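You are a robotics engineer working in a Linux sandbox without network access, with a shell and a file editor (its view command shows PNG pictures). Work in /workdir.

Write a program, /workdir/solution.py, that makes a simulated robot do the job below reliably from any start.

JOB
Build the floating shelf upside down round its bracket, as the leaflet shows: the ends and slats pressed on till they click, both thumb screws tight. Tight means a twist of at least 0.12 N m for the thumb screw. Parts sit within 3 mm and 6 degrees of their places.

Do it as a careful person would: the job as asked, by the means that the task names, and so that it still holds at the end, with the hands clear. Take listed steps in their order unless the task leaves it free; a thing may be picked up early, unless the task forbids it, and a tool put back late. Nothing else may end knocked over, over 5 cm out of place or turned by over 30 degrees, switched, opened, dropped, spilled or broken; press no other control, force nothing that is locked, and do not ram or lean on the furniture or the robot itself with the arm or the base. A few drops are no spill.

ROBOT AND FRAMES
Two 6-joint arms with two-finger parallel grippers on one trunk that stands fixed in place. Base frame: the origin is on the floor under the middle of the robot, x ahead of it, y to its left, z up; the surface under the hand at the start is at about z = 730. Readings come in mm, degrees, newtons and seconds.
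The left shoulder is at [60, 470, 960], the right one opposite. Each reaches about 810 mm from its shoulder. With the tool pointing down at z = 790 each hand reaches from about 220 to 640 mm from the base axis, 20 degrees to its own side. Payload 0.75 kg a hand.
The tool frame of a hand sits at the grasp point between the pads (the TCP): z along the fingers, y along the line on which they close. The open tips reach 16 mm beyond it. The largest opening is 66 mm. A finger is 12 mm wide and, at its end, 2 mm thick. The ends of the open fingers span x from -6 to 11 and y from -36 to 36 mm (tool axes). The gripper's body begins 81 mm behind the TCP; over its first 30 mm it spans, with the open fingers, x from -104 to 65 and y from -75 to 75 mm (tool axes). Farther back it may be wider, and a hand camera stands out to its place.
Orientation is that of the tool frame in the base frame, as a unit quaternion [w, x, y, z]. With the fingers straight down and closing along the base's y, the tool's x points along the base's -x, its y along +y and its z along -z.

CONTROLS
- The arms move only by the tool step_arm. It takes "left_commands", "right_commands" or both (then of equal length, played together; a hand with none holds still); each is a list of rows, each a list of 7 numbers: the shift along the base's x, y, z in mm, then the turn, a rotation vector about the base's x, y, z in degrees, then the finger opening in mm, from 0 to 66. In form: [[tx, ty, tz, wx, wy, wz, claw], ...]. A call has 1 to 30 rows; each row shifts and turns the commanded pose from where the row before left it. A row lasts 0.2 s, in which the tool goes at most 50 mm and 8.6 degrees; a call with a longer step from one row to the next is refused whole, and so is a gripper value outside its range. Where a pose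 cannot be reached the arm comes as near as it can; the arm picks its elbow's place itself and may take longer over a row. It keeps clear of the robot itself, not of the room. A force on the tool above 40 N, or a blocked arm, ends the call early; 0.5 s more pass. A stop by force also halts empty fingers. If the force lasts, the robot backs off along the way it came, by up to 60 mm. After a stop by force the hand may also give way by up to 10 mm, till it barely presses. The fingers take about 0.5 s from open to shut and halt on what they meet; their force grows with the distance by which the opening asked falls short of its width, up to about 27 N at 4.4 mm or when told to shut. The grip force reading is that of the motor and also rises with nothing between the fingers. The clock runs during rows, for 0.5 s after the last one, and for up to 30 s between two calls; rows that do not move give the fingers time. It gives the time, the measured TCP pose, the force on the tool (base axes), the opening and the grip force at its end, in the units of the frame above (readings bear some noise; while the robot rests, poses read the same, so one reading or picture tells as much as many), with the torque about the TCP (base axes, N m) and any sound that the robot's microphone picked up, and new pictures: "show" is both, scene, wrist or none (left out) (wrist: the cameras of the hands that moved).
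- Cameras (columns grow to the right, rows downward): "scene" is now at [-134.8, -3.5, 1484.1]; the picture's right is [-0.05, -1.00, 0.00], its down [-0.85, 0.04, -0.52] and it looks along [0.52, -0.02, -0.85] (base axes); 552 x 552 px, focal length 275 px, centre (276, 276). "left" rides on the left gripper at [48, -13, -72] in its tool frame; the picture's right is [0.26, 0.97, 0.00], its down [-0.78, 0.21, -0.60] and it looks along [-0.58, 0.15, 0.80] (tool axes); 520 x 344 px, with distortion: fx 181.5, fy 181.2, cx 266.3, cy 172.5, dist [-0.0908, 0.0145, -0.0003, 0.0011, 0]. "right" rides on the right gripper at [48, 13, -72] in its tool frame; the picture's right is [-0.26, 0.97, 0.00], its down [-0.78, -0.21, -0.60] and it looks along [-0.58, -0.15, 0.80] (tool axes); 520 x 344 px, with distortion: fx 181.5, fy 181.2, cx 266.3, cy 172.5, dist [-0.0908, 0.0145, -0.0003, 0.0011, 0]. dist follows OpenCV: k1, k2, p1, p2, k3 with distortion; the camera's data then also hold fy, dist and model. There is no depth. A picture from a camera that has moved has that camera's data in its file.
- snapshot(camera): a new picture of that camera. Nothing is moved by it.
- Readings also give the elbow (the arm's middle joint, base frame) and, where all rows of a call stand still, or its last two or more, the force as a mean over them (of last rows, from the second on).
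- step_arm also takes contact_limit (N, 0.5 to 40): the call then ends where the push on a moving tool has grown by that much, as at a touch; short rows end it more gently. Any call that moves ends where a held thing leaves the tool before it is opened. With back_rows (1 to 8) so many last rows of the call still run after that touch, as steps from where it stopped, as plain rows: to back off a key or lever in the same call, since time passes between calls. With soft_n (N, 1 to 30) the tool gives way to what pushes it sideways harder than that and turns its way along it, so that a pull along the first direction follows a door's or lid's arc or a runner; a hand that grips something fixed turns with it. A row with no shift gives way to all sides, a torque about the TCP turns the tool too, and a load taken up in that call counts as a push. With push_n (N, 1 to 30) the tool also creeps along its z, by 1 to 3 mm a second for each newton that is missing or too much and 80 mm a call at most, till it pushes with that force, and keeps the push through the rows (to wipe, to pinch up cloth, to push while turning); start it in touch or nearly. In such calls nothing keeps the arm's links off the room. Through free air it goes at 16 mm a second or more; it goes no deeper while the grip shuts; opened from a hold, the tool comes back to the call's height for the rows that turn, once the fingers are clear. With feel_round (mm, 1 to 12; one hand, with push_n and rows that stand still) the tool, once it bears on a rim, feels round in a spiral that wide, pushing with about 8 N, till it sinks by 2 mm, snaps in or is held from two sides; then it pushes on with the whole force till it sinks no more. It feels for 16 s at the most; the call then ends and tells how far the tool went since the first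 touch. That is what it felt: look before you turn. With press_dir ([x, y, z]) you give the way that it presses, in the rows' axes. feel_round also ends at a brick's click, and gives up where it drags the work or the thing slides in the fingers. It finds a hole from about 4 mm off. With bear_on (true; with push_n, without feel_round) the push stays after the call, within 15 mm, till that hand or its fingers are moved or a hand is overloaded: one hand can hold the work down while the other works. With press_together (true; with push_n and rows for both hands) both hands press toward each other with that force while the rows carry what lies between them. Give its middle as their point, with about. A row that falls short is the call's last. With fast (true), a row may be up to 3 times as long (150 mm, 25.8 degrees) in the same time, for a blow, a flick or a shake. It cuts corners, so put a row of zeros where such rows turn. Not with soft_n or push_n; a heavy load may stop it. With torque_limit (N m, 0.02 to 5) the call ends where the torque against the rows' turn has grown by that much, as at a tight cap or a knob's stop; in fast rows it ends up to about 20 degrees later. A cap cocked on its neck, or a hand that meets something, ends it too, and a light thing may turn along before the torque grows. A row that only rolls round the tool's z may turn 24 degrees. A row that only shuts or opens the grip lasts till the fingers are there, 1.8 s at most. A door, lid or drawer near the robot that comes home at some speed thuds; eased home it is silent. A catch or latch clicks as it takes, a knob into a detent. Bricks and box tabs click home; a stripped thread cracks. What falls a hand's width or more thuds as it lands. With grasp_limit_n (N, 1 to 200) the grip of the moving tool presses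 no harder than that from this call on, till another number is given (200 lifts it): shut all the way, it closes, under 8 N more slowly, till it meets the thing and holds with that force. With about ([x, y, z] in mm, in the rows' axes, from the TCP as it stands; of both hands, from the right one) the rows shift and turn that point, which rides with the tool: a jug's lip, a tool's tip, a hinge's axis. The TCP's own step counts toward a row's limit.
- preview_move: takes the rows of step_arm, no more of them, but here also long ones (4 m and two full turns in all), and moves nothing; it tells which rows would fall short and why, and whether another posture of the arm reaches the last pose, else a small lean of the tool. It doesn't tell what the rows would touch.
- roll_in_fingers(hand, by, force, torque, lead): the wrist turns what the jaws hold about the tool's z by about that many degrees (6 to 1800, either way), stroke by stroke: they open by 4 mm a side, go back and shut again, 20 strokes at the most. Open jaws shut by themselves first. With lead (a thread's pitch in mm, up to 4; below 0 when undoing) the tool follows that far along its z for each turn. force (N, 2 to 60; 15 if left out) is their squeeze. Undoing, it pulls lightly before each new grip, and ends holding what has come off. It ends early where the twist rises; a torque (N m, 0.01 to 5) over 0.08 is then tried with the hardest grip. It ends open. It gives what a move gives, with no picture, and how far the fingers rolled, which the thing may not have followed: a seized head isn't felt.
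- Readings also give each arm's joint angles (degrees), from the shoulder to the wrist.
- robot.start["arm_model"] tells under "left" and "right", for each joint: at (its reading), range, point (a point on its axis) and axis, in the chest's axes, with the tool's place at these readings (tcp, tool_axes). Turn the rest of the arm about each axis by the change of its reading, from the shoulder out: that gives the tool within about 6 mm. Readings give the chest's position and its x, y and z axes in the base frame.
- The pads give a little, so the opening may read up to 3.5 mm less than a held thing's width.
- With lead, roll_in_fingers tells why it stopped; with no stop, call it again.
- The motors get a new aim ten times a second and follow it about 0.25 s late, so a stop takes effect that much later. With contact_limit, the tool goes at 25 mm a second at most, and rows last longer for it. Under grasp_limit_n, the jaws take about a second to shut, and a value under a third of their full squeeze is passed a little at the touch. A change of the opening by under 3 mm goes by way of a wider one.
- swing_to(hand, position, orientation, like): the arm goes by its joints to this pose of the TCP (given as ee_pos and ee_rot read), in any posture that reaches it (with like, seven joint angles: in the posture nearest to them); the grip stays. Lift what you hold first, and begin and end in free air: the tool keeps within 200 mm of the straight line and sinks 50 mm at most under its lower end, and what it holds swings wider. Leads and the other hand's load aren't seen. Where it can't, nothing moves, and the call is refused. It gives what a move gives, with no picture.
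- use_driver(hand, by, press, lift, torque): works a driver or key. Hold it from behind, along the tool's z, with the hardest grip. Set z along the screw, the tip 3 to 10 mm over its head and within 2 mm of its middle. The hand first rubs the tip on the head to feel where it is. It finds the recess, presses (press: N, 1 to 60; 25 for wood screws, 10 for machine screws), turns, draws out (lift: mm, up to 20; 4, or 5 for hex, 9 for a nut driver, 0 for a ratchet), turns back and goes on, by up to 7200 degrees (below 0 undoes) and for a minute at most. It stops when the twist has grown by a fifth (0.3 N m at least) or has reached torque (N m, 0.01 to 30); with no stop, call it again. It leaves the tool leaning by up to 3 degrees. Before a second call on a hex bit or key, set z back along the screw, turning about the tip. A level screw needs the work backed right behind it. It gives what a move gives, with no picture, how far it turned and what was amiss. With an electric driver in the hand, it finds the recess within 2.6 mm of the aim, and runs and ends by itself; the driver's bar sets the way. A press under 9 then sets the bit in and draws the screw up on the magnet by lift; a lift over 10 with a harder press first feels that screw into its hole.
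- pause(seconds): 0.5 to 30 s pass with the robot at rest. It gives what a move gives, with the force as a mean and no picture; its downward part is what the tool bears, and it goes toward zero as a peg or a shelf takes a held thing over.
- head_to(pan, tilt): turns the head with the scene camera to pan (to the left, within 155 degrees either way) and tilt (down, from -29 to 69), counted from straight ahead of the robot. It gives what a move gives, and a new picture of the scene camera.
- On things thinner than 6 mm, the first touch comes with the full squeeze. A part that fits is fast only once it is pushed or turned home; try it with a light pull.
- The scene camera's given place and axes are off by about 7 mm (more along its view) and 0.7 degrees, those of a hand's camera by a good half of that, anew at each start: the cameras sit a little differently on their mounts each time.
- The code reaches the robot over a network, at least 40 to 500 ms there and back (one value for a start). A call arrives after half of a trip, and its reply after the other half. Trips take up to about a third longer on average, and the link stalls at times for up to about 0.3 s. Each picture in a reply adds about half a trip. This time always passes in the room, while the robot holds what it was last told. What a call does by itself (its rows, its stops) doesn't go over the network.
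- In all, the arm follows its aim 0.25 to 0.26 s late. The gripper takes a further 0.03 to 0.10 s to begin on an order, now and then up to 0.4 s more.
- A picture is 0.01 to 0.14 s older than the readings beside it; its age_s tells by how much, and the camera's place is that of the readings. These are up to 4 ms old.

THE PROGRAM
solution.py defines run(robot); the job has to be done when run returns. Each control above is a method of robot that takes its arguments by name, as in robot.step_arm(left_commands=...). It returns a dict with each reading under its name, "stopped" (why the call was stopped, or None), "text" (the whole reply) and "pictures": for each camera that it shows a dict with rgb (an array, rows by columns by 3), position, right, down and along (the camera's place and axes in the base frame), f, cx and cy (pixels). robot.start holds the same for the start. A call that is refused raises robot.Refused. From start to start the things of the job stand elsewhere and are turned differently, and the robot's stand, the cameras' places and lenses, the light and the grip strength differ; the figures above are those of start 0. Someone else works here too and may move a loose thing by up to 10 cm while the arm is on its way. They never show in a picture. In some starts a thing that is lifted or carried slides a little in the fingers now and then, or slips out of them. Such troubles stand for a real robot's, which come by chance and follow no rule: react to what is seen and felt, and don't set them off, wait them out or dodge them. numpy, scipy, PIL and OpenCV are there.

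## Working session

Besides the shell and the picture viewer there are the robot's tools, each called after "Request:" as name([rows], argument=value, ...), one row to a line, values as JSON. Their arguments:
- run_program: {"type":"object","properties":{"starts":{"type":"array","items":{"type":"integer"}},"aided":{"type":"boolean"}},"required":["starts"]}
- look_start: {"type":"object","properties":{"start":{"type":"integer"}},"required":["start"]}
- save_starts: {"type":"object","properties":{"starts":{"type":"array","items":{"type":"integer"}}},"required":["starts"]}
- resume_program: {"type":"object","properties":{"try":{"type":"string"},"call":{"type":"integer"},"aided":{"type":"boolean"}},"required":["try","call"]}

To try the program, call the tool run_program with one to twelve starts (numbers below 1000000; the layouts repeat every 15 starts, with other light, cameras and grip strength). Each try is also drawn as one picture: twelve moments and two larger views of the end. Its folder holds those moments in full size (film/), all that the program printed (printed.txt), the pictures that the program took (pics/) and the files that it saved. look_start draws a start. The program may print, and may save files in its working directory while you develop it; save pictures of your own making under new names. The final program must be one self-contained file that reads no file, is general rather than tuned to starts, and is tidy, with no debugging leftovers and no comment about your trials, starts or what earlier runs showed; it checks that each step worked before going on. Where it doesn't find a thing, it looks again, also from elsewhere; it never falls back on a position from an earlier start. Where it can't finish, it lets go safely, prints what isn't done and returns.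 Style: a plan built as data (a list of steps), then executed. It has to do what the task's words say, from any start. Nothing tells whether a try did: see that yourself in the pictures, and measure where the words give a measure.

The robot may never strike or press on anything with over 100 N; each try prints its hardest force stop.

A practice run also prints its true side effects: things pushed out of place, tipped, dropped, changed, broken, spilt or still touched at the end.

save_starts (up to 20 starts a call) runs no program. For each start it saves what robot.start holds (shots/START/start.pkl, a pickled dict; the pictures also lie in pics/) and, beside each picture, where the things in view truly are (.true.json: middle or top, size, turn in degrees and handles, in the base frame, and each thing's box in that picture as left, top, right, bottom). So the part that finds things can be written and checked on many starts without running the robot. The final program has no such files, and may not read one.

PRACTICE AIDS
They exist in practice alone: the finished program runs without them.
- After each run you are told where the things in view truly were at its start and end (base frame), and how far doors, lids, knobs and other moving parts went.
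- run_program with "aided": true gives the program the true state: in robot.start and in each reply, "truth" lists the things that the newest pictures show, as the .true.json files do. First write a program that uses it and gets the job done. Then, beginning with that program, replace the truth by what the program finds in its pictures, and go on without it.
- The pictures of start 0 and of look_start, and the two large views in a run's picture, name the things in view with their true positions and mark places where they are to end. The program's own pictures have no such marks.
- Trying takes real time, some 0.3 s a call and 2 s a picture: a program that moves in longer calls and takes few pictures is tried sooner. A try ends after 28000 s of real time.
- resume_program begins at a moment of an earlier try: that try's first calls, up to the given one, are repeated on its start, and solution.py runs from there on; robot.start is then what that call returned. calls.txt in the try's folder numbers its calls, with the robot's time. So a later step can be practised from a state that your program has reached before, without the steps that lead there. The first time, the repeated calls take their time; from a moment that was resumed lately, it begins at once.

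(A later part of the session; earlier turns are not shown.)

```bash
cd /workdir; cat src/a_math.py src/b_shapes.py src/c_parts.py
```

```text
"""Builds the floating shelf upside down round its bracket.

Lengths are in mm and angles in degrees. A pose is a 4 x 4 matrix. Things are found by
fitting edge models to the pictures, and the same fits correct the arms' readings.
"""
import itertools

import cv2
import numpy as np
from scipy.linalg import block_diag
from scipy.spatial import ConvexHull
from scipy.spatial.transform import Rotation

# ---------------------------------------------------------------- poses

X, Y, Z = np.eye(3)


def pose(rotation=None, place=(0, 0, 0)):
    result = np.eye(4)
    result[:3, 3] = place
    if rotation is not None:
        result[:3, :3] = rotation
    return result


def shift(x=0.0, y=0.0, z=0.0):
    return pose(None, (x, y, z))


def rotation_of(vector):
    """The rotation matrix of a rotation vector."""
    x, y, z = np.radians(vector)
    angle = np.sqrt(x * x + y * y + z * z) + 1e-12
    k = np.array([[0, -z, y], [z, 0, -x], [-y, x, 0]]) / angle
    return np.eye(3) + np.sin(angle) * k + (1 - np.cos(angle)) * k @ k


def vector_of(matrix):
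    return Rotation.from_matrix(matrix[:3, :3]).as_rotvec(degrees=True)


def turn(axis, angle):
    return pose(rotation_of(axis * angle))


def inverse(a):
    return pose(a[:3, :3].T, -a[:3, :3].T @ a[:3, 3])


def carry(a, points):
    return np.asarray(points, float) @ a[:3, :3].T + a[:3, 3]


def twist(step):
    return pose(rotation_of(step[3:]), step[:3])


def gap(a, b):
    """The shift and turn, in a's own axes, that lead from pose a to pose b."""
    step = inverse(a) @ b
    return np.r_[step[:3, 3], vector_of(step)]


def moved(a, step):
    """Pose a shifted along the base's axes."""
    return pose(None, step) @ a


def norm(v):
    return np.linalg.norm(v, axis=-1)


def unit(v):
    return v / (norm(v)[..., None] + 1e-12)


def heading(a):
    return np.degrees(np.arctan2(a[1, 0], a[0, 0]))


def between(a, b, share):
    """The pose at that share of the straight way from a to b."""
    return a @ twist(gap(a, b) * share)


def squared(matrix):
    """The rotation nearest to a matrix."""
    u, _, v = np.linalg.svd(matrix)
    return u @ v


class Link:
    """A pose that a fit may change. A chain of links places a thing or a camera."""

    def __init__(self, value):
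        self.value = np.array(value, float)


def end_of(chain):
    result = np.eye(4)
    for link in chain:
        result = result @ link.value
    return result


# ---------------------------------------------------------------- shapes

EDGE_STEP = 2.0


def corners(box):
    return np.array(list(itertools.product(box[0:2], box[2:4], box[4:6])), float)


def ring(x, y, z, radius, count=16):
    angles = np.arange(count) * 2 * np.pi / count
    return np.c_[x + radius * np.cos(angles), y + radius * np.sin(angles), np.full(count, z)]


def outline(points):
    return list(zip(points, np.roll(points, -1, 0)))


def carve(boxes, cuts):
    """The edges and the filled cells of a union of boxes less some other boxes."""
    every = np.array(list(boxes) + list(cuts), float)
    ticks = [np.unique(every[:, 2 * k:2 * k + 2]) for k in range(3)]
    middles = np.stack(np.meshgrid(*[(t[1:] + t[:-1]) / 2 for t in ticks], indexing="ij"), -1)
    inside = [((middles > box[::2]) & (middles < box[1::2])).all(-1) for box in every]
    filled = np.any(inside[:len(boxes)], 0) & ~np.any(inside[len(boxes):], 0)
    edges = []
    for k in range(3):
        u, v = [axis for axis in range(3) if axis != k]
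        cells = np.pad(np.moveaxis(filled, k, 2), 1).astype(int)
        creased = (cells[1:, 1:] + cells[:-1, 1:] + cells[1:, :-1] + cells[:-1, :-1]) % 2
        changes = np.diff(creased, axis=2)
        for (i, j, first), (_, _, last) in zip(np.argwhere(changes > 0), np.argwhere(changes < 0)):
            ends = np.zeros((2, 3))
            ends[:, u], ends[:, v], ends[:, k] = ticks[u][i], ticks[v][j], ticks[k][[first, last]]
            edges.append(ends)
    solids, left = [], filled.copy()
    while left.any():
        low = np.argwhere(left)[0]
        high = low + 1
        for k in range(3):
            while high[k] < filled.shape[k]:
                wider = high + np.eye(3, dtype=int)[k]
                if not filled[tuple(map(slice, low, wider))].all():
                    break
                high = wider
        left[tuple(map(slice, low, high))] = False
        solids.append([ticks[k][i] for k in range(3) for i in (low[k], high[k])])
    return edges, solids


class Shape:
    """Edges to look for, and convex solids that hide edges and stand in the way.

    Boxes and cuts are (x0, x1, y0, y1, z0, z1), pins (x, y, radius, z0, z1), holes
    (x, y, z, radius), lines pairs of points and hulls lists of points.
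    """

    def __init__(self, boxes=(), cuts=(), pins=(), holes=(), lines=(), hulls=()):
        edges, cells = carve(boxes, cuts) if boxes else ([], [])
        edges += list(lines)
        hulls = [np.array(hull, float) for hull in hulls] + [corners(cell) for cell in cells]
        for x, y, radius, low, high in pins:
            hulls.append(np.r_[ring(x, y, low, radius), ring(x, y, high, radius)])
            edges += outline(ring(x, y, low, radius)) + outline(ring(x, y, high, radius))
        for hole in holes:
            edges += outline(ring(*hole, 12))
        self.pins, self.edges, self.hulls = pins, np.array(edges, float).reshape(-1, 2, 3), hulls
        self.points, self.steps = self.sample(self.edges)
        self.corners = np.concatenate(hulls)
        self.low, self.high = self.corners.min(0), self.corners.max(0)
        faces = [np.unique(ConvexHull(hull).equations.round(6), axis=0) for hull in hulls]
        most = max(map(len, faces))
        self.planes = np.array([np.resize(face, (most, 4)) for face in faces], np.float32)

    @staticmethod
    def sample(edges):
        spans = edges[:, 1] - edges[:, 0]
        counts = np.maximum(1, np.round(norm(spans) / EDGE_STEP)).astype(int)
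        which = np.repeat(np.arange(len(edges)), counts)
        place = np.arange(counts.sum()) - np.repeat(np.cumsum(counts) - counts, counts) + 0.5
        steps = (spans / counts[:, None])[which]
        return edges[which, 0] + steps * place[:, None], steps

    def marks(self, eye):
        """Points on the edges and on the pins' outlines as seen from eye, with their steps."""
        if not self.pins:
            return self.points, self.steps
        sides = []
        for x, y, radius, low, high in self.pins:
            away = eye[:2] - (x, y)
            spread = np.arccos(min(1.0, radius / (norm(away) + 1e-9)))
            for angle in np.arctan2(away[1], away[0]) + np.array([spread, -spread]):
                u, v = x + radius * np.cos(angle), y + radius * np.sin(angle)
                sides.append([(u, v, low), (u, v, high)])
        points, steps = self.sample(np.array(sides))
        return np.r_[self.points, points], np.r_[self.steps, steps]

    def hides(self, eye, points, grow=-0.1):
        """Whether the shape lies between the eye and each of the points."""
        rays = points - eye + 1e-9
        first, second = (self.low - 2 - eye) / rays, (self.high + 2 - eye) / rays
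        result = (np.minimum(first, second).max(1).clip(0) < np.maximum(first, second).min(1).clip(None, 1))
        if result.any():
            normals = self.planes[..., :3]
            start = normals @ eye.astype(np.float32) + self.planes[..., 3] - grow
            rate = np.tensordot(rays[result].astype(np.float32), normals, (1, 2))
            crossing = -start / np.where(rate == 0, 1e-9, rate)
            enter = np.where(rate < 0, crossing, 0).max(2).clip(0)
            leave = np.where(rate >= 0, crossing, 1).min(2).clip(None, 1)
            result[result] = (enter < leave).any(1)
        return result

    def clearance(self, points):
        """A lower bound of each point's distance from the shape, below zero inside it."""
        result = np.maximum(self.low - points, points - self.high).max(1)
        near = result < 25
        if near.any():
            heights = np.tensordot(points[near].astype(np.float32), self.planes[..., :3], (1, 2))
            result[near] = (heights + self.planes[..., 3]).max(2).min(1)
        return result


# ---------------------------------------------------------------- the parts
# Each part's origin is the middle of its foot, with x along its length and z up. The panel,
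# the bracket and the board have y along their length and x away from the robot.

TABLE_Z, BOARD_Z = 730.0, 739.0
GROOVES, DOWELS, ARMS = (-60, 0, 60), (-163, 163), (-110, 110)

BOARD = Shape([(-175, 175, -400, 400, -9, 0), (128, 160, 265, 385, 0, 24), (-82, -72, -130, 130, 0, 8.5),
               (-115, -105, -388, -198, 0, 12), (105, 115, -388, -198, 0, 12)],
              holes=[(144, 295, 24, 3.5), (144, 355, 24, 3.5)])
PANEL = Shape([(-60, 60, -170, 170, 0, 10), (52, 60, -170, 170, 10, 48)],
              [(-52.4, 44.4, y - 6.35, y + 6.35, 5, 11) for y in GROOVES],
              pins=[(x, y, 3, 10, 16) for x in (-39, 31) for y in DOWELS])
RIB = Shape([(-48, 48, -6, 6, 0, 37)], [(-6.5, 6.5, -7, 7, 21, 38)])
SPAR = Shape([(-150, 150, -6, 6, 0, 32)], [(x - 6.6, x + 6.6, -7, 7, -1, 17.7) for x in GROOVES]
             + [(x - 8.4, x + 8.4, -7, 7, 8.2, 25) for x in ARMS])
END = Shape([(-55.6, 55.6, -7, 7, 0, 32)], pins=[(x, 0, 3, 32, 36.5) for x in (-28, 28)])
BRACKET = Shape([(-50, -46, -152, 152, 0, 31)] + [(-46, 50, y - 7.5, y + 7.5, 8.5, 23.5) for y in ARMS],
                holes=[(-23.5, y, 23.5, 4.2) for y in ARMS])
SLAT = Shape([(-170, 170, -27.5, 27.5, 0, 6)], holes=[(x, 0, 6, 3.3) for x in DOWELS])
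DRILLED = Shape([(-170, 170, -27.5, 27.5, 0, 6)],
                holes=[(x, 0, 6, 3.3) for x in DOWELS] + [(x, 0, 6, r) for x in ARMS for r in (3, 6.5)])
SCREW = Shape(pins=[(0, 0, 2.5, 0, 20), (0, 0, 11.2, 20, 31)])

# A finger's own axes are the tool's x, the tool's z, and outward from its pad.
FINGER = Shape(
    lines=[((-1.25, 16.35, 0), (-23.57, -45.66, 6.22)), ((-1.25, 16.0, 0.07), (8.3, 16.38, 0)),
           ((8.38, 16.64, 1.87), (17.84, -29.73, 22.06))],
    hulls=[[(-1.2, 16, 0.1), (8.2, 16, 0.1), (-1.2, 16, 1.8), (8.2, 16, 1.8), (-26, -53, 7), (-26, -53, 16),
            (15, -38, 5.5), (20, -42, 26), (-12, -57, 27), (15, -57, 7)],
           np.r_[ring(21, -50, 7, 7.5, 8), ring(21, -50, 26, 7.5, 8)], corners((-16, 19.5, -82, -56, 7, 27))])


def finger_pose(side, opening):
    return pose(np.array([[1, 0, 0], [0, 0, side], [0, 1, 0]]), (0, side * opening / 2, 0))
```

```bash
cd /workdir; cat src/d_vision.py src/e_kinematics.py
```

```text
# ---------------------------------------------------------------- fitting edge models to pictures

MARK_SPACING = 4.0


class Body:
    """A shape at the end of a chain of links."""

    def __init__(self, shape, chain, grow=-0.1):
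        self.shape, self.chain, self.grow = shape, tuple(chain), grow

    @property
    def pose(self):
        return end_of(self.chain)


class View:
    """A picture, the chain of links that places its camera, and the bodies that it may show."""

    def __init__(self, picture, chain, bodies):
        self.rgb, self.chain, self.bodies = picture["rgb"], tuple(chain), list(bodies)
        self.focal = np.array([picture["f"], picture.get("fy", picture["f"])])
        self.centre = np.array([picture["cx"], picture["cy"]]) - 0.5
        self.dist = np.array(picture.get("dist", np.zeros(5)), float)
        self.size = np.array(self.rgb.shape[1::-1])
        self._slopes = None

    @property
    def pose(self):
        return end_of(self.chain)

    @property
    def slopes(self):
        """Colour gradients along x and y, and the brightness against which they count."""
        if self._slopes is None:
            image = cv2.GaussianBlur(self.rgb.astype(np.float32), (0, 0), 0.6)
            scale = 1 / (cv2.GaussianBlur(image.mean(2), (0, 0), 3) + 40)
            self._slopes = (cv2.Scharr(image, -1, 1, 0) / 32, cv2.Scharr(image, -1, 0, 1) / 32, scale)
        return self._slopes

    def project(self, local):
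        """The pixels of points given in the camera's frame."""
        depth = np.maximum(local[..., 2], 1.0)
        x, y = local[..., 0] / depth, local[..., 1] / depth
        k1, k2, p1, p2, k3 = self.dist
        r2 = np.minimum(x * x + y * y, 6)
        gain = 1 + r2 * (k1 + r2 * (k2 + r2 * k3))
        return np.stack([x * gain + 2 * p1 * x * y + p2 * (r2 + 2 * x * x),
                         y * gain + p1 * (r2 + 2 * y * y) + 2 * p2 * x * y], -1) * self.focal + self.centre

    def pixels(self, points):
        return self.project(carry(inverse(self.pose), points))

    def rays(self, pixels):
        """The directions, in the base frame, in which these pixels look."""
        matrix = np.array([[self.focal[0], 0, self.centre[0]], [0, self.focal[1], self.centre[1]], [0, 0, 1]])
        flat = cv2.undistortPoints(np.array(pixels, float).reshape(-1, 1, 2), matrix, self.dist)[:, 0]
        return unit(np.c_[flat, np.ones(len(flat))]) @ self.pose[:3, :3].T

    def sees(self, points, own=None, border=3):
        """Whether each point is in the picture with no body in front of it."""
        camera = self.pose
        local = carry(inverse(camera), points)
        pixels = self.project(local)
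        seen = (local[:, 2] > 12) & (pixels > border).all(1) & (pixels < self.size - 1 - border).all(1)
        for body in self.bodies:
            if seen.any():
                back = inverse(body.pose)
                grow = -0.1 if body is own else body.grow
                seen[seen] = ~body.shape.hides(carry(back, camera[:3, 3]), carry(back, points[seen]), grow)
        return seen

    def profiles(self, pixels, normals, reach):
        """How strongly an edge runs across each normal, at each pixel's distance along it."""
        along_x, along_y, scale = self.slopes
        offsets = np.arange(-reach, reach + 1, dtype=np.float32)
        line = (pixels[:, None] + normals[:, None] * offsets[:, None]).astype(np.float32)
        tangent = (normals[:, None, ::-1] * (-1, 1)).astype(np.float32)
        grids = [line + tangent * side for side in (-1.5, 0, 1.5)]
        gx = sum(cv2.remap(along_x, grid, None, cv2.INTER_LINEAR) for grid in grids) / 3
        gy = sum(cv2.remap(along_y, grid, None, cv2.INTER_LINEAR) for grid in grids) / 3
        nx, ny = normals[:, None, :1], normals[:, None, 1:]
        across, along = norm(gx * nx + gy * ny), norm(gy * nx - gx * ny)
        return np.maximum(across - 0.7 * along, 0), cv2.remap(scale, line, None, cv2.INTER_LINEAR)


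class Marks:
    """The points on a body's edges that a view should show, and the edges found near them."""

    def __init__(self, view, body, reach, spacing=MARK_SPACING):
        self.view, self.body = view, body
        place, camera = body.pose, view.pose
        points, steps = body.shape.marks(carry(inverse(place), camera[:3, 3]))
        relative = inverse(camera) @ place
        ends = [view.project(carry(relative, points + steps * side)) for side in (-0.5, 0.5)]
        run = ends[1] - ends[0]
        keep = np.diff(np.floor(np.cumsum(np.minimum(norm(run), spacing)) / spacing + 1e-6), prepend=0) > 0
        keep[keep] = view.sees(carry(place, points[keep]), body)
        self.points, self.count, self.reach = points[keep], int(keep.sum()), reach
        if not self.count:
            return
        self.pixels = view.project(carry(relative, self.points))
        self.normals = unit(run[keep][:, ::-1] * (-1, 1))
        power, scale = view.profiles(self.pixels, self.normals, reach + 1)
        before, middle, after = power[:, :-2], power[:, 1:-1], power[:, 2:]
        peak = (middle > before) & (middle >= after)
        self.offsets = np.arange(-reach, reach + 1) + peak * (after - before) / (
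            2 * np.maximum(2 * middle - before - after, 1e-6))
        contrast = (middle * scale[:, 1:-1]) ** 2
        self.strength = peak * contrast / (contrast + 0.045 ** 2)

    def linearise(self, columns):
        """Each mark's shift along its normal so far, and its rate for each free link."""
        camera = self.view.pose
        world = carry(self.body.pose, self.points)
        local = carry(inverse(camera), world)
        here = self.view.project(local)
        slope = np.stack([((self.view.project(local + 0.01 * axis) - here) * self.normals).sum(1)
                          for axis in (X, Y, Z)], 1) * 100 @ camera[:3, :3].T
        rates = np.zeros((self.count, 6 * len(columns)))
        for chain, sign in ((self.body.chain, 1), (self.view.chain, -1)):
            frame = np.eye(4)
            for link in chain:
                frame = frame @ link.value
                if link in columns:
                    pull = slope @ frame[:3, :3]
                    lever = np.radians(np.cross(carry(inverse(frame), world), pull))
                    rates[:, 6 * columns[link]:6 * columns[link] + 6] += sign * np.c_[pull, lever]
        return ((here - self.pixels) * self.normals).sum(1), rates

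    def match(self, position, blur):
        """The miss to the likeliest edge for each mark, and the trust in it."""
        misses = self.offsets - position[:, None]
        weights = self.strength * np.exp(-0.5 * (misses / blur) ** 2)
        rows, best = np.arange(self.count), weights.argmax(1)
        return misses[rows, best], weights[rows, best] / (weights.sum(1) + 0.3)


def gather(views, bodies, reach, spacing=MARK_SPACING):
    found = [Marks(view, body, reach, spacing) for view in views for body in view.bodies
             if bodies is None or body in bodies]
    return [marks for marks in found if marks.count]


def agreement(views, body):
    """The share of a body's visible edge marks that lie on edges, and their number."""
    found = gather(views, [body], 2)
    count = sum(marks.count for marks in found)
    hits = sum((marks.strength * np.exp(-0.5 * (marks.offsets / 0.9) ** 4)).max(1).sum() for marks in found)
    return hits / max(count, 1), count


def as_matrix(spread):
    """A spread is six standard deviations, or a matrix whose columns are the likely steps."""
    spread = np.array(spread, float)
    return spread if spread.ndim == 2 else np.diag(spread)[:, spread > 0]


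def seen_from(frame, spread):
    """A spread that is given in the axes of a frame, in those of the frame's parent."""
    axes = frame[:3, :3]
    lever = np.radians(np.cross(frame[:3, 3], axes.T).T)
    return np.block([[axes, lever], [np.zeros((3, 3)), axes]]) @ as_matrix(spread)


class Fit:
    """Moves the links of spreads (link: its spread) to where the bodies' edges fit the views."""

    def __init__(self, views, bodies, spreads):
        self.views, self.bodies = views, bodies
        self.columns = {link: k for k, link in enumerate(spreads)}
        self.priors = {link: link.value for link in spreads}
        self.scale = block_diag(*map(as_matrix, spreads.values()))
        self.guess = np.zeros(self.scale.shape[1])
        self.covariance = np.eye(len(self.guess))

    def adopt(self, guess):
        self.guess = guess
        for link, step in zip(self.columns, (self.scale @ guess).reshape(-1, 6)):
            link.value = self.priors[link] @ twist(step)

    def undo(self):
        self.adopt(np.zeros(len(self.guess)))

    def doubt(self, link):
        """The covariance that is left for a link."""
        scale = self.scale[6 * self.columns[link]:][:6]
        return scale @ self.covariance @ scale.T

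    def seek(self, links=None, bodies=None, rounds=7, tries=1200):
        """A random search that narrows down from round to round, for some links by some bodies."""
        bodies = bodies or self.bodies
        found = gather(self.views, bodies, 1, 6)
        if not found:
            return self
        chosen = np.repeat([link in (links or self.columns) for link in self.columns], 6)
        chosen = np.eye(len(self.guess))[:, self.scale[chosen].any(0)]
        rates = np.concatenate([marks.linearise(self.columns)[1] for marks in found]) @ self.scale @ chosen
        reach = int(np.clip(3 * np.percentile(norm(rates), 80), 4, 45))
        peaks = np.zeros((len(rates), 4 * reach + 5), np.float32)
        row = 0
        for marks in gather(self.views, bodies, reach, 6):
            cells = np.round(2 * (marks.offsets + reach + 1)).astype(int)
            np.add.at(peaks, (row + np.arange(marks.count)[:, None], cells), marks.strength)
            row += marks.count
        keep = np.unique(np.linspace(0, len(rates) - 1, 500).astype(int))
        rates, peaks = rates[keep].astype(np.float32), peaks[keep]
        starts, free = np.arange(len(peaks)) * peaks.shape[1], chosen.shape[1]
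        random = np.random.default_rng(0)
        guesses = np.r_[np.zeros((1, free)), random.normal(size=(3 * tries, free)) * 1.2]
        for blur in np.geomspace(max(reach / 9, 1.0), 0.7, rounds):
            kernel = cv2.getGaussianKernel(2 * int(6 * blur) + 1, 2 * blur).astype(np.float32)
            field = cv2.filter2D(peaks, -1, kernel.T / kernel.max(), borderType=cv2.BORDER_CONSTANT)
            field = field / (1 + 0.5 * field)
            field -= 0.6 * cv2.blur(field, (int(16 * blur) | 1, 1))
            cells = (2 * (guesses.astype(np.float32) @ rates.T + reach + 1) + 0.5).astype(int)
            scores = field.ravel()[cells.clip(0, peaks.shape[1] - 1) + starts].mean(1)
            elite = guesses[np.argsort(0.002 * ((guesses + self.guess @ chosen) ** 2).sum(1) - scores)[:tries // 20]]
            spread = np.linalg.inv(rates.T @ rates / (len(rates) * (0.6 * blur) ** 2) + 4 * np.eye(free))
            steps = random.normal(size=(tries, free)) @ np.linalg.cholesky(spread).T
            guesses = np.r_[elite, elite[(random.random(tries) ** 2 * len(elite)).astype(int)] + steps]
        self.adopt(self.guess + chosen @ elite[0])
        return self

    def refine(self, blurs=(1.3, 0.8)):
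        """Least squares on the edges nearest the marks."""
        for blur in blurs:
            found = gather(self.views, self.bodies, int(2.5 * blur + 1.5))
            for _ in range(3):
                normal, pull = np.eye(len(self.guess)), -self.guess
                for marks in found:
                    position, rates = marks.linearise(self.columns)
                    rates = rates @ self.scale
                    miss, trust = marks.match(position, blur)
                    trust = trust / max(blur, 0.8) ** 2
                    normal += rates.T @ (rates * trust[:, None])
                    pull += rates.T @ (miss * trust)
                self.adopt(self.guess + np.linalg.solve(normal, pull))
        self.covariance = np.linalg.inv(normal)
        return self
# ---------------------------------------------------------------- the arms' geometry

SIDES = {"left": 1, "right": -1}
UPPER_ARM, FOREARM, HAND = np.array([59.7, 0, 300.0]), 300.0, 199.7
EASY_LOW, EASY_HIGH = np.array([-120, -60, 33, -150, 14, -165]), np.array([120, 66, 160, 150, 119, 165])
DOWN = pose(np.diag([-1.0, 1, -1]))


def shoulder(hand):
    return np.array([60.0, 470.0 * SIDES[hand], 960.0])


def skeleton(hand, joints):
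    """A point on each joint's axis, those axes, and the tool's pose."""
    axes, frames, frame = [], [], np.eye(3)
    for axis, angle in zip((Z, Y, Y, Z, Y, Z), joints):
        frame = frame @ rotation_of(axis * angle)
        axes.append(frame @ axis)
        frames.append(frame)
    base = shoulder(hand)
    elbow = base + frames[1] @ UPPER_ARM
    wrist = elbow + frames[2][:, 2] * FOREARM
    return np.array([base, base, elbow, wrist, wrist, wrist]), np.array(axes), pose(frame, wrist + frame[:, 2] * HAND)


def forward(hand, joints):
    return skeleton(hand, joints)[2]


def solve(hand, tool, near=None):
    """The joint angles for a tool pose, or None. With near, in the posture nearest to those."""
    wrist = tool[:3, 3] - tool[:3, 2] * HAND - shoulder(hand)
    span, upper = norm(wrist), norm(UPPER_ARM)
    if not 50 < span < upper + FOREARM:
        return None
    waist = np.arctan2(wrist[1], wrist[0])
    slope = np.arctan2(np.hypot(wrist[0], wrist[1]), wrist[2])
    first = slope - np.arccos((upper ** 2 + span ** 2 - FOREARM ** 2) / (2 * upper * span))
    second = slope + np.arccos((FOREARM ** 2 + span ** 2 - upper ** 2) / (2 * FOREARM * span))
    first -= np.arctan2(UPPER_ARM[0], UPPER_ARM[2])
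    rest = (rotation_of(Z * np.degrees(waist)) @ rotation_of(Y * np.degrees(second))).T @ tool[:3, :3]
    joints = np.degrees([waist, first, second - first, np.arctan2(rest[1, 2], rest[0, 2]),
                         np.arccos(np.clip(rest[2, 2], -1, 1)), np.arctan2(rest[2, 1], -rest[2, 0])])
    if near is None:
        return joints
    both = np.array([joints, joints * (1, 1, 1, 1, -1, 1) + (0, 0, 0, 180, 0, 180)])
    both = near + (both - near + 180) % 360 - 180
    return both[norm(both - near).argmin()]


def jacobian(hand, joints):
    """The tool's shift and turn, along the base's axes, for one degree of each joint."""
    points, axes, tool = skeleton(hand, joints)
    return np.r_[np.radians(np.cross(axes, tool[:3, 3] - points)).T, axes.T]
```

```bash
cd /workdir; cat src/f_arm.py src/g_scene.py
```

```text
# ---------------------------------------------------------------- moving an arm

FULL_OPENING = 66.0
ROWS_PER_CALL = 30
PLAY = np.array([0.09, 1.15, 0.3, 0.12, 0.1, 0.06])
# How wrong the readings may be: six joint angles, the shoulder's place and tilt, and a
# passing error at the tool that is forgotten as the arm moves on.
ERROR_SPREAD = np.array([1.0, 0.2, 0.4, 2.2, 1.6, 2.2, 12, 12, 4, 0.2, 0.25, 0.4, 0.4, 0.5, 0.1, 0.1, 0.1])
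PASSING = slice(11, 17)


class Trouble(Exception):
    """A step did not work as planned."""


def tool_reading(reply, hand):
    w, x, y, z = reply[hand + "_ee_rot"]
    return pose(Rotation.from_quat([x, y, z, w]).as_matrix(), reply[hand + "_ee_pos"])


def camera_reading(picture):
    return pose(squared(np.stack([picture["right"], picture["down"], picture["along"]], 1)), picture["position"])


class Arm:
    """One arm. Poses that go in and out are true ones: the readings' errors are allowed for."""

    def __init__(self, robot, hand):
        self.robot, self.hand, self.other = robot, hand, None
        self.errors, self.doubt = np.zeros(len(ERROR_SPREAD)), np.diag(ERROR_SPREAD ** 2)
        self.mount = Link(inverse(tool_reading(robot.start, hand)) @ camera_reading(robot.start["pictures"][hand]))
        self.joints, self.held = None, None
        self.read(robot.start)
        self.aim, self.opening = self.joints, FULL_OPENING

    def true_pose(self, joints, errors=None):
        errors = self.errors if errors is None else errors
        return self.footing(errors) @ forward(self.hand, joints + errors[:6]) @ twist(errors[PASSING])

    def footing(self, errors):
        return shift(*shoulder(self.hand)) @ twist(np.r_[errors[6:11], 0]) @ shift(*-shoulder(self.hand))

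    def joints_for(self, target, near=None):
        plain = inverse(self.footing(self.errors)) @ target @ inverse(twist(self.errors[PASSING]))
        joints = solve(self.hand, plain, near)
        return None if joints is None else joints - self.errors[:6]

    @property
    def pose(self):
        return self.link.value

    def read(self, reply):
        sign = -SIDES[self.hand]
        rough = np.delete(reply[self.hand + "_joint angles"], 2) * (sign, 1, 1, sign, 1, sign)
        joints = solve(self.hand, tool_reading(reply, self.hand), rough)
        joints = rough if joints is None else joints
        if self.joints is not None:
            keep = np.ones(len(ERROR_SPREAD))
            keep[PASSING] = np.exp(-norm(joints - self.joints) / 40)
            self.errors = self.errors * keep
            self.doubt = self.doubt * np.outer(keep, keep) + np.diag(ERROR_SPREAD ** 2 * (1 - keep ** 2))
        self.joints, self.link = joints, Link(self.true_pose(joints))
        self.width, self.squeeze = reply[self.hand + "_gripper_width"], reply[self.hand + "_grip_force"]

    def call(self, control, **options):
        self.reply = getattr(self.robot, control)(**options)
        self.read(self.reply)
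        self.other.read(self.reply)
        return self.reply

    def error_rates(self):
        here = self.true_pose(self.joints)
        return np.array([gap(here, self.true_pose(self.joints, self.errors + step * 0.01)) * 100
                         for step in np.eye(len(self.errors))]).T

    def spread(self):
        """How far the tool may be from where it is thought to be."""
        rates = self.error_rates()
        return np.linalg.cholesky(rates @ self.doubt @ rates.T + np.diag([0.1, 0.1, 0.1, 0.04, 0.04, 0.04]) ** 2)

    def learn(self, doubt):
        """Takes in where a picture has put the tool's link, and the covariance left by that picture."""
        rates, spread = self.error_rates(), self.spread()
        before = spread @ spread.T
        gain = self.doubt @ rates.T @ np.linalg.inv(before)
        self.errors = self.errors + gain @ gap(self.true_pose(self.joints), self.pose)
        self.doubt = self.doubt - gain @ (before - doubt) @ gain.T

    def send(self, aims, rest=0, **options):
        """Commands these joint angles, one row each, then some rows of rest. Gives the reply."""
        rows, last = [], forward(self.hand, self.aim)
        for self.aim in aims:
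            here = forward(self.hand, self.aim)
            step = np.r_[here[:3, 3] - last[:3, 3], vector_of(here @ inverse(last))]
            count = int(max(norm(step[:3]) / 49, norm(step[3:]) / 8.5)) + 1
            step = np.r_[(step[:3] / count).round(1), (step[3:] / count).round(2)]
            rows += [[*map(float, step), self.opening]] * count
            last = pose(rotation_of(step[3:] * count) @ last[:3, :3], last[:3, 3] + step[:3] * count)
        rows += [[0.0] * 6 + [float(self.opening)]] * rest
        for first in range(0, len(rows), ROWS_PER_CALL):
            if self.call("step_arm", **{self.hand + "_commands": rows[first:first + ROWS_PER_CALL]}, **options)["stopped"]:
                self.aim = self.joints
                break
        return self.reply

    def follow(self, path, rest=0, **options):
        """Goes through these joint angles, leading each joint by the play that its friction takes up."""
        aims, lean = [], ((self.aim - self.joints) / PLAY).clip(-1, 1)
        for step, joints in zip(np.diff([self.joints, *path], axis=0), path):
            lean = (lean + step / 0.15).clip(-1, 1)
            aims.append(joints + lean * PLAY)
        self.send(aims, rest, **options)
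        self.aim = self.joints + (self.aim - self.joints).clip(-PLAY, PLAY)
        return self.reply

    def nudge(self, *steps, **options):
        """Shifts the command, a row for each step. Without a turn in it, the arm follows more evenly."""
        aims = [self.aim]
        for step in steps:
            aims.append(solve(self.hand, moved(forward(self.hand, aims[-1]), step), aims[-1]))
            if aims[-1] is None:
                raise Trouble(f"the {self.hand} arm does not reach")
        return self.send(aims[1:], **options)

    def line(self, target, stride=8.0):
        """Joint angles along the straight way to a pose."""
        step = gap(self.pose, target)
        count = int(max(norm(step[:3]) / stride, norm(step[3:]) / (stride / 2))) + 1
        path = [self.joints]
        for k in range(count):
            path.append(self.joints_for(between(self.pose, target, (k + 1) / count), path[-1]))
            if path[-1] is None:
                raise Trouble(f"the {self.hand} arm does not reach")
        return path[1:]

    def miss(self, target, lever=50.0):
        """How far points that lie a lever's length from the tool are from where they should be."""
        step = gap(self.pose, target)
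        return np.hypot(norm(step[:3]), lever * np.radians(norm(step[3:])))

    def go(self, target, within=2.5, stride=8.0, lever=50.0, tries=4):
        """Goes straight to a pose and corrects till it is near enough. Tells whether it got there."""
        for _ in range(tries):
            if self.miss(target, lever) < within:
                break
            if self.follow(self.line(target, stride), rest=int(self.miss(target) > 12))["stopped"]:
                raise Trouble(f"the {self.hand} arm was stopped: {self.reply['stopped']}")
        return self.miss(target, lever) < within

    def grip(self, opening, **options):
        self.opening = float(np.clip(opening, 0, FULL_OPENING))
        return self.send([], rest=2, **options)
# ---------------------------------------------------------------- what is known about the bench

MOUNT_SPREAD = (2, 2, 7, 0.4, 0.4, 0.4)
PINCH = shift(3.5, 0, 10)


class Part:
    """A part that lies loose (on nothing), is held (on an arm) or sits on the panel."""

    grow = -0.1

    def __init__(self, name, shape, place):
        self.name, self.shape, self.link, self.on = name, shape, Link(place), None

    @property
    def chain(self):
        return (self.link,) if self.on is None else (self.on.link, self.link)

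    @property
    def pose(self):
        return end_of(self.chain)

    @property
    def middle(self):
        return carry(self.pose, (self.shape.low + self.shape.high) / 2)

    def put(self, place, on=None):
        self.on = on
        self.link.value = place if on is None else inverse(on.link.value) @ place

    def level_spread(self, side, angle, height=0.0, tilt=0.0):
        """A spread in the plane of the bench."""
        return seen_from(inverse(self.pose) @ shift(*self.middle), (side, side, height, tilt, tilt, angle))

    def held_spread(self, size):
        """A spread between the fingers, where a part slides and swings more than it twists."""
        spread = np.array([size, 0.15 + size / 6, size, 0.3 + size / 3, 1.5 * size, 0.3 + size / 3])
        return seen_from(inverse(self.link.value) @ PINCH, spread)


class Bench:
    """The arms, the board and the parts."""

    def __init__(self, robot):
        self.robot, self.board, self.panel, self.parts = robot, None, None, []
        self.left, self.right = self.arms = [Arm(robot, hand) for hand in SIDES]
        self.left.other, self.right.other = self.right, self.left

    @property
    def bodies(self):
        return [self.board, *self.parts]

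    def view(self, arm):
        picture = self.robot.snapshot(camera=arm.hand)["pictures"][arm.hand]
        fingers = [Body(FINGER, [arm.link, Link(finger_pose(side, arm.width))], 1.0) for side in (-1, 1)]
        view = View(picture, [arm.link, arm.mount], self.bodies + fingers)
        view.fingers = fingers
        return view

    def calibrate_camera(self, arm):
        """Finds where the camera sits on the hand, from the edges of the fingers."""
        views = []
        for opening in (10, 30, FULL_OPENING):
            arm.grip(opening)
            views.append(self.view(arm))
            views[-1].bodies = views[-1].fingers
        Fit(views, None, {arm.mount: MOUNT_SPREAD}).seek().refine((2.0, 1.3, 0.8))

    def look(self, arm, sought=None):
        """Corrects the arm and the parts by a new picture. Sought parts (part: spread) may be far off."""
        view, sought = self.view(arm), sought or {}
        spreads = {arm.link: arm.spread()}
        for part in self.parts:
            if part in sought:
                spreads[part.link] = sought[part]
            elif part.on is None:
                spreads[part.link] = part.level_spread(0.5, 0.4)
            elif part.on is arm:
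                spreads[part.link] = part.held_spread(0.5)
        fit = Fit([view], self.bodies, spreads)
        if norm(spreads[arm.link][3:]).max() > 0.4:
            fit.seek([arm.link], [body for body in self.bodies if body is not arm.held and body not in sought])
        for part in sought:
            fit.seek([part.link], [body for body in self.parts if part.link in body.chain])
        arm.learn(fit.refine().doubt(arm.link))
        view.fit = fit
        return view
```

```bash
cd /workdir; cat src/h_planning.py dev/hooks.py dev/x6.py
```

```text
# ---------------------------------------------------------------- grasps, reach and room

LEAFLET_X = 262.0


def finger_points():
    """Points on a finger's skin, in the finger's own axes."""
    points = []
    for back in (0, 2, 4, 7, 10, 14, 19, 25, 32, 40, 49, 59):
        for share in np.linspace(0, 1, 4 + back // 10):
            x = -1.5 - 0.36 * back + share * (10 + 0.56 * back)
            outer = 2 + (0.22 + 0.22 * share) * back
            points += [(x, 16.3 - back, out) for out in np.linspace(0.08 * back, outer, 2 + back // 14)]
    return np.array(points)


def box_points(box, spacing):
    ticks = [np.linspace(low, high, int((high - low) / spacing) + 2) for low, high in zip(box[::2], box[1::2])]
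    points = np.array(list(itertools.product(*ticks)))
    return points[(np.isclose(points, box[::2]) | np.isclose(points, box[1::2])).any(1)]


FINGER_POINTS = finger_points()
HAND_BOXES = [(-104, 65, -75, 75, -125, -81), (30, 68, -34, 34, -81, -62)]
HAND_POINTS = np.concatenate([box_points(box, 18) for box in HAND_BOXES])


def hand_points(opening):
    return np.concatenate([carry(finger_pose(side, opening), FINGER_POINTS) for side in (-1, 1)] + [HAND_POINTS])


class Grasp:
    """A pose of the tool in a part's axes, the width that it holds, and how unwelcome it is."""

    def __init__(self, place, width, cost):
        self.pose, self.width, self.cost = place, width, cost


def grasps(closing, width, spots, approach, angles, cost=0.0):
    """Grasps at some spots (x, y, z, cost), coming from a fan of directions round the closing axis."""
    result = []
    for (*spot, extra), angle, side in itertools.product(spots, angles, (1, -1)):
        along = rotation_of(closing * angle) @ approach
        axes = np.stack([np.cross(closing * side, along), closing * side, along], 1)
        result.append(Grasp(pose(axes, spot) @ inverse(PINCH), width, cost + extra + (angle / 30) ** 2))
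    return result


FAN = (0, -10, 10, -18, 18, -25, 25, -30, 30, -35, 35)
GRASPS = {
    RIB: grasps(Y, 12, [(x, 0, 22, 0) for x in (-19, 19)] + [(x, 0, 28, 1) for x in (-19, 19)], -Z, FAN),
    END: grasps(Y, 14, [(0, 0, 18, 0), (0, 0, 24, 1)], -Z, FAN),
    SPAR: grasps(Y, 12, [(x, 0, z, abs(x) / 60 + (z > 20)) for x in (-85, -30, 30, 85) for z in (18, 24)], -Z, FAN),
    BRACKET: grasps(X, 4, [(-48, y, 17, abs(y) / 30) for y in (-30, 0, 30)], -Z, FAN),
    SLAT: grasps(Y, 55, [(0, 0, 9, 0)], -Z, FAN),
    PANEL: grasps(X, 8, [(56, y, 36, abs(y) / 100) for y in range(-150, 151, 50)], -Z, FAN)
    + grasps(Y, 47.3, [(x, y, z, 2) for x in (-36, 0) for y in (-30, 30) for z in (12.5, 13.8)], -Z, FAN),
}
GRASPS[DRILLED] = GRASPS[SLAT]


def strain(arm, tool):
    """How near a pose is to the limits of an arm: infinite beyond them."""
    joints = arm.joints_for(tool)
    if joints is None or (joints < EASY_LOW).any() or (joints > EASY_HIGH).any():
        return np.inf
    return (max(75 - joints[2], 0) / 22) ** 2 + (max(40 - joints[4], 0) / 15) ** 2


def room(bench, points, *apart):
    """How far some points stay from the table, the leaflet and the things on the bench."""
    result = min(points[:, 2].min() - TABLE_Z, bench.board.pose[0, 3] + LEAFLET_X - points[:, 0].max())
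    points = points[points[:, 2] < TABLE_Z + 130]
    for body in bench.bodies if len(points) else ():
        if body not in apart and not isinstance(getattr(body, "on", None), Arm):
            result = min(result, body.shape.clearance(carry(inverse(body.pose), points)).min())
    return result


def opening_for(bench, tool, width, *apart):
    """The opening that leaves the most room on both sides of the fingers, and that room."""
    openings = np.unique(np.minimum(width + np.array([5, 8, 11, 15]), FULL_OPENING))
    rooms = [min(room(bench, carry(tool, hand_points(o)), *apart), (o - width) / 2) for o in openings]
    best = np.argmax(np.round(rooms) + (openings - width) / 100)
    return openings[best], rooms[best]


def choose_grasp(bench, part, places, arms=None):
    """The best arm and grasp for holding a part at each of some poses, with its cost."""
    options = []
    for arm, grasp in itertools.product(arms or bench.arms, GRASPS[part.shape]):
        tools = [place @ grasp.pose for place in places]
        if all(tool[2, 2] < -0.6 for tool in tools):
            options.append((grasp.cost + sum(strain(arm, tool) * (0.3 + 0.7 * k) for k, tool in enumerate(tools)),
                            arm, grasp, tools))
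    best = (np.inf, None, None)
    for cost, arm, grasp, tools in sorted(options, key=lambda option: option[0]):
        if cost >= best[0]:
            break
        for tool in tools:
            free = opening_for(bench, tool, grasp.width, *([] if part is bench.panel else [part]))[1]
            cost += np.inf if free < 0.3 else 2 / free
        best = min(best, (cost, arm, grasp), key=lambda option: option[0])
    return best


def travel(bench, arm, target, within=4.0):
    """Takes an arm through free air to a pose, in the lowest arc that clears everything."""
    goal = arm.joints_for(target)
    if goal is None:
        raise Trouble(f"the {arm.hand} arm does not reach")
    points = hand_points(max(arm.width, arm.opening))[::3]
    if arm.held:
        points = np.r_[points, carry(arm.held.link.value, arm.held.shape.points[::4])]
    least = min(room(bench, carry(arm.pose, points)) - 2, room(bench, carry(target, points)) - 2, 18)
    shares = np.linspace(0, 1, 61)[:, None]
    for rise in (0, 3, 6, 10, 15, 22):
        along = ((shares - 0.12) / 0.76).clip(0, 1) if rise else shares
        arc = np.minimum(np.minimum(shares, 1 - shares) / 0.12, 1)
        path = arm.joints + (goal - arm.joints) * along - arc * (0, rise, 0, 0, -rise, 0)
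        tools = [arm.true_pose(joints) for joints in path]
        if room(bench, np.concatenate([carry(tool, points) for tool in tools[2:-2:2]])) > least:
            break
    steps = np.array([gap(a, b) for a, b in zip(tools, tools[1:])])
    way = np.r_[0, np.cumsum(np.maximum(norm(steps[:, :3]) / (30 if arm.held else 42), norm(steps[:, 3:]) / 8))]
    count = int(way[-1] + 2)
    ticks = np.interp(np.arange(1, count + 1), [0, 1, count - 1, count], [0, 0.5, count - 1.5, count - 1])
    rows = np.array([np.interp(ticks * way[-1] / (count - 1), way, column) for column in path.T]).T
    if arm.follow(list(rows), rest=1)["stopped"]:
        raise Trouble(f"the {arm.hand} arm was stopped: {arm.reply['stopped']}")
    arm.go(target, within)


def park(bench, arm):
    travel(bench, arm, shift(270, 500 * SIDES[arm.hand], 960) @ DOWN, 30)
import pickle,os,time,traceback
np.set_printoptions(precision=2,suppress=True,linewidth=220)
START=int(os.getcwd().split('start')[-1]) if 'start' in os.getcwd() else 0
LOG=open('dev.txt','w',buffering=1) if 'start' in os.getcwd() else None
STATE={'t':0,'n':0,'calls':0}
def say(*a): print('[%d c%d]'%(STATE['t'],STATE['calls']),*[('%.2f'%x if isinstance(x,(float,np.floating)) else x) for x in a],file=LOG)
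def _draw(view,s=1.5):
    im=cv2.resize(np.ascontiguousarray(view.rgb[...,::-1]),None,fx=s,fy=s,interpolation=cv2.INTER_CUBIC)
    for m in gather([view],None,2,4):
        hit=(m.strength*np.exp(-.5*(m.offsets/.9)**4)).max(1)
        for p,h in zip(m.pixels,hit): cv2.circle(im,tuple(np.int32(((p+.5)*s-.5)*16)),12,(0,255,0) if h>.3 else (255,0,255),-1,cv2.LINE_AA,4)
    return np.ascontiguousarray(im[::-1,::-1]) if view.rgb.shape[0]!=view.rgb.shape[1] else im
_look=Bench.look
def _hook_look(self,arm,sought=None,*a,**k):
    t=time.process_time(); before=arm.pose; old={p:p.link.value for p in self.parts}; v=_look(self,arm,sought,*a,**k); t=time.process_time()-t
    STATE['n']+=1; n=STATE['n']; im=_draw(v); cv2.putText(im,'%d t%d %s'%(n,STATE['t'],arm.hand),(4,14),0,.5,(0,255,255),1); cv2.imwrite('v%03d.jpg'%n,im)
    txt=' '.join('%s:%.2f/%d%s'%(p.name,*agreement([v],p),str(gap(old[p],p.link.value).round(1))) for p in dict.fromkeys([*(sought or {}),*([arm.held] if arm.held else [])]) if p in old)
    say('  look',n,arm.hand[0],'%.1fs'%t,gap(before,arm.pose).round(1),txt)
    pickle.dump(dict(rgb=v.rgb,focal=v.focal,centre=v.centre,dist=v.dist,tool=arm.pose,mount=arm.mount.value,width=arm.width,hand=arm.hand,board=self.board.pose,parts=[(p.name,p.pose,'arm' if isinstance(p.on,Arm) else p.on and 'panel') for p in self.parts]),open('v%03d.pkl'%n,'wb'))
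    return v
Bench.look=_hook_look
_call=Arm.call
def _hook_call(self,control,**o):
    r=_call(self,control,**o); STATE['t']=r['t']; STATE['calls']+=1
    extra=[l for l in r['text'].split('\n') if not any(l.startswith(k) for k in ('t:','left_','right_','left j','right j','chest','head pan','truth'))]
    if extra or r['stopped']: say('  >>',control,r['stopped'],' | '.join(extra)[:600])
    return r
Arm.call=_hook_call
_view=Bench.view
def _hook_view(self,arm): STATE['calls']+=1; return _view(self,arm)
Bench.view=_hook_view
def from_truth(bench,th):
    for x in th:
        c=x['centre']; n=x['name']; z=x['foot_top_z'][0]; at=lambda a,z=z: shift(c[0],c[1],z)@turn(Z,x['yaw']+a)
        if 'board' in n: bench.board=Body(BOARD,[Link(at(90,739))]); continue
        for key,name,shape,a in (('rib','rib',RIB,90),('spar','spar',SPAR,0),('end piece','end',END,90),('drilled','drilled',DRILLED,0),('plain slat','slat',SLAT,0),('panel','panel',PANEL,90),('bracket','bracket',BRACKET,90),('screw','screw',SCREW,0)):
            if key in n and not x['tilt']: bench.parts.append(Part(name,shape,at(a)))
    bench.panel=[p for p in bench.parts if p.name=='panel'][0]
def pick(bench,arm,part,grasp):
    arm.other.pose[1,3]*SIDES[arm.other.hand]<400 and park(bench,arm.other)
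    arm.opening=FULL_OPENING
    travel(bench,arm,moved(part.pose@grasp.pose,(0,0,60)))
    bench.look(arm,{part:part.level_spread(3,3)})
    T=part.pose@grasp.pose
    arm.opening,free=opening_for(bench,T,grasp.width,*([] if part is bench.panel else [part]))
    arm.go(moved(T,(0,0,26)),2); bench.look(arm); T=part.pose@grasp.pose
    arm.go(T,1.5,6); say('at grasp',gap(T,arm.pose),'opening',arm.opening,'free',free)
    arm.grip(0); say('gripped',arm.width,arm.squeeze,gap(T,arm.pose))
    part.put(part.pose,arm); arm.held=part
def release(bench,arm,opening,on=None):
    part=arm.held; part.put(part.pose,on); arm.held=None; arm.grip(opening)
    arm.go(moved(arm.pose,(0,0,45)),5)
def hover(bench,arm,seat,h):
    return moved(bench.panel.pose@seat,(0,0,h))@inverse(arm.held.link.value)
def rel(bench,part,seat): return gap(bench.panel.pose@seat,part.pose)
def setup(robot):
    bench=Bench(robot); from_truth(bench,robot.start['truth']); bx,by=bench.board.pose[:2,3]
    for arm in bench.arms: park(bench,arm)
    for arm in bench.arms:
        s=SIDES[arm.hand]; first=True
        for x,y,yaw,p in ((bx-90,by+200*s,-20*s,0),(bx-30,by+130*s,-50*s,20),(bx-60,by+200*s,-100*s,10),(bx-60,by+250*s,30*s,10)):
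            T=shift(x,y,890)@turn(Z,yaw)@turn(Y,-p)@DOWN
            while not np.isfinite(strain(arm,T)): T=moved(T,(-10,10*s,0))
            travel(bench,arm,T,10)
            if first: bench.calibrate_camera(arm); first=False
            bench.look(arm)
        say(arm.errors); park(bench,arm)
    return bench
def run(robot):
    bench=setup(robot); panel=bench.panel
    ribs=[p for p in bench.parts if p.name=='rib']
    for k,y in enumerate(GROOVES[::-1]):
        opts=[(*choose_grasp(bench,p,[p.pose,panel.pose@shift(-4,y,5)@turn(Z,a)]),p,shift(-4,y,5)@turn(Z,a)) for p in ribs if p.on is None for a in (0,180)]
        cost,arm,grasp,part,seat=min(opts,key=lambda o:o[0]); say('rib',y,cost,arm and arm.hand,grasp and gap(np.eye(4),grasp.pose))
        if arm is None: continue
        pick(bench,arm,part,grasp); arm.go(moved(arm.pose,(0,0,55)),5); bench.look(arm,{part:part.held_spread(2)})
        travel(bench,arm,hover(bench,arm,seat,35)); bench.look(arm,{part:part.held_spread(1),panel:panel.level_spread(2,1)})
        arm.go(hover(bench,arm,seat,13),1.5); bench.look(arm); say('rel',rel(bench,part,seat))
        for h in (10,8,6.5):
            arm.nudge(*[(hover(bench,arm,seat,h)-arm.pose)[:3,3]/2]*2); say('rel',rel(bench,part,seat))
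        bench.look(arm); say('rel',rel(bench,part,seat))
        down=[0,0,-1]
        arm.send([],rest=10,push_n=6,press_dir=down); say('pushed',rel(bench,part,seat),arm.reply[arm.hand+'_force']); bench.look(arm,{part:part.held_spread(1),panel:panel.level_spread(1,.5)}); say('rel',rel(bench,part,seat))
        if rel(bench,part,seat)[2]>1.5:
            arm.send([],rest=10,push_n=10,feel_round=3,press_dir=down); say('felt',rel(bench,part,seat),arm.reply[arm.hand+'_force']); bench.look(arm,{part:part.held_spread(1),panel:panel.level_spread(2,1)}); say('rel',rel(bench,part,seat))
        arm.aim=arm.joints+(arm.aim-arm.joints).clip(-PLAY,PLAY)
        release(bench,arm,24,panel); arm.grip(66); bench.look(arm,{part:part.level_spread(1,1,1.5,1.5)}); say('final',rel(bench,part,seat))
```

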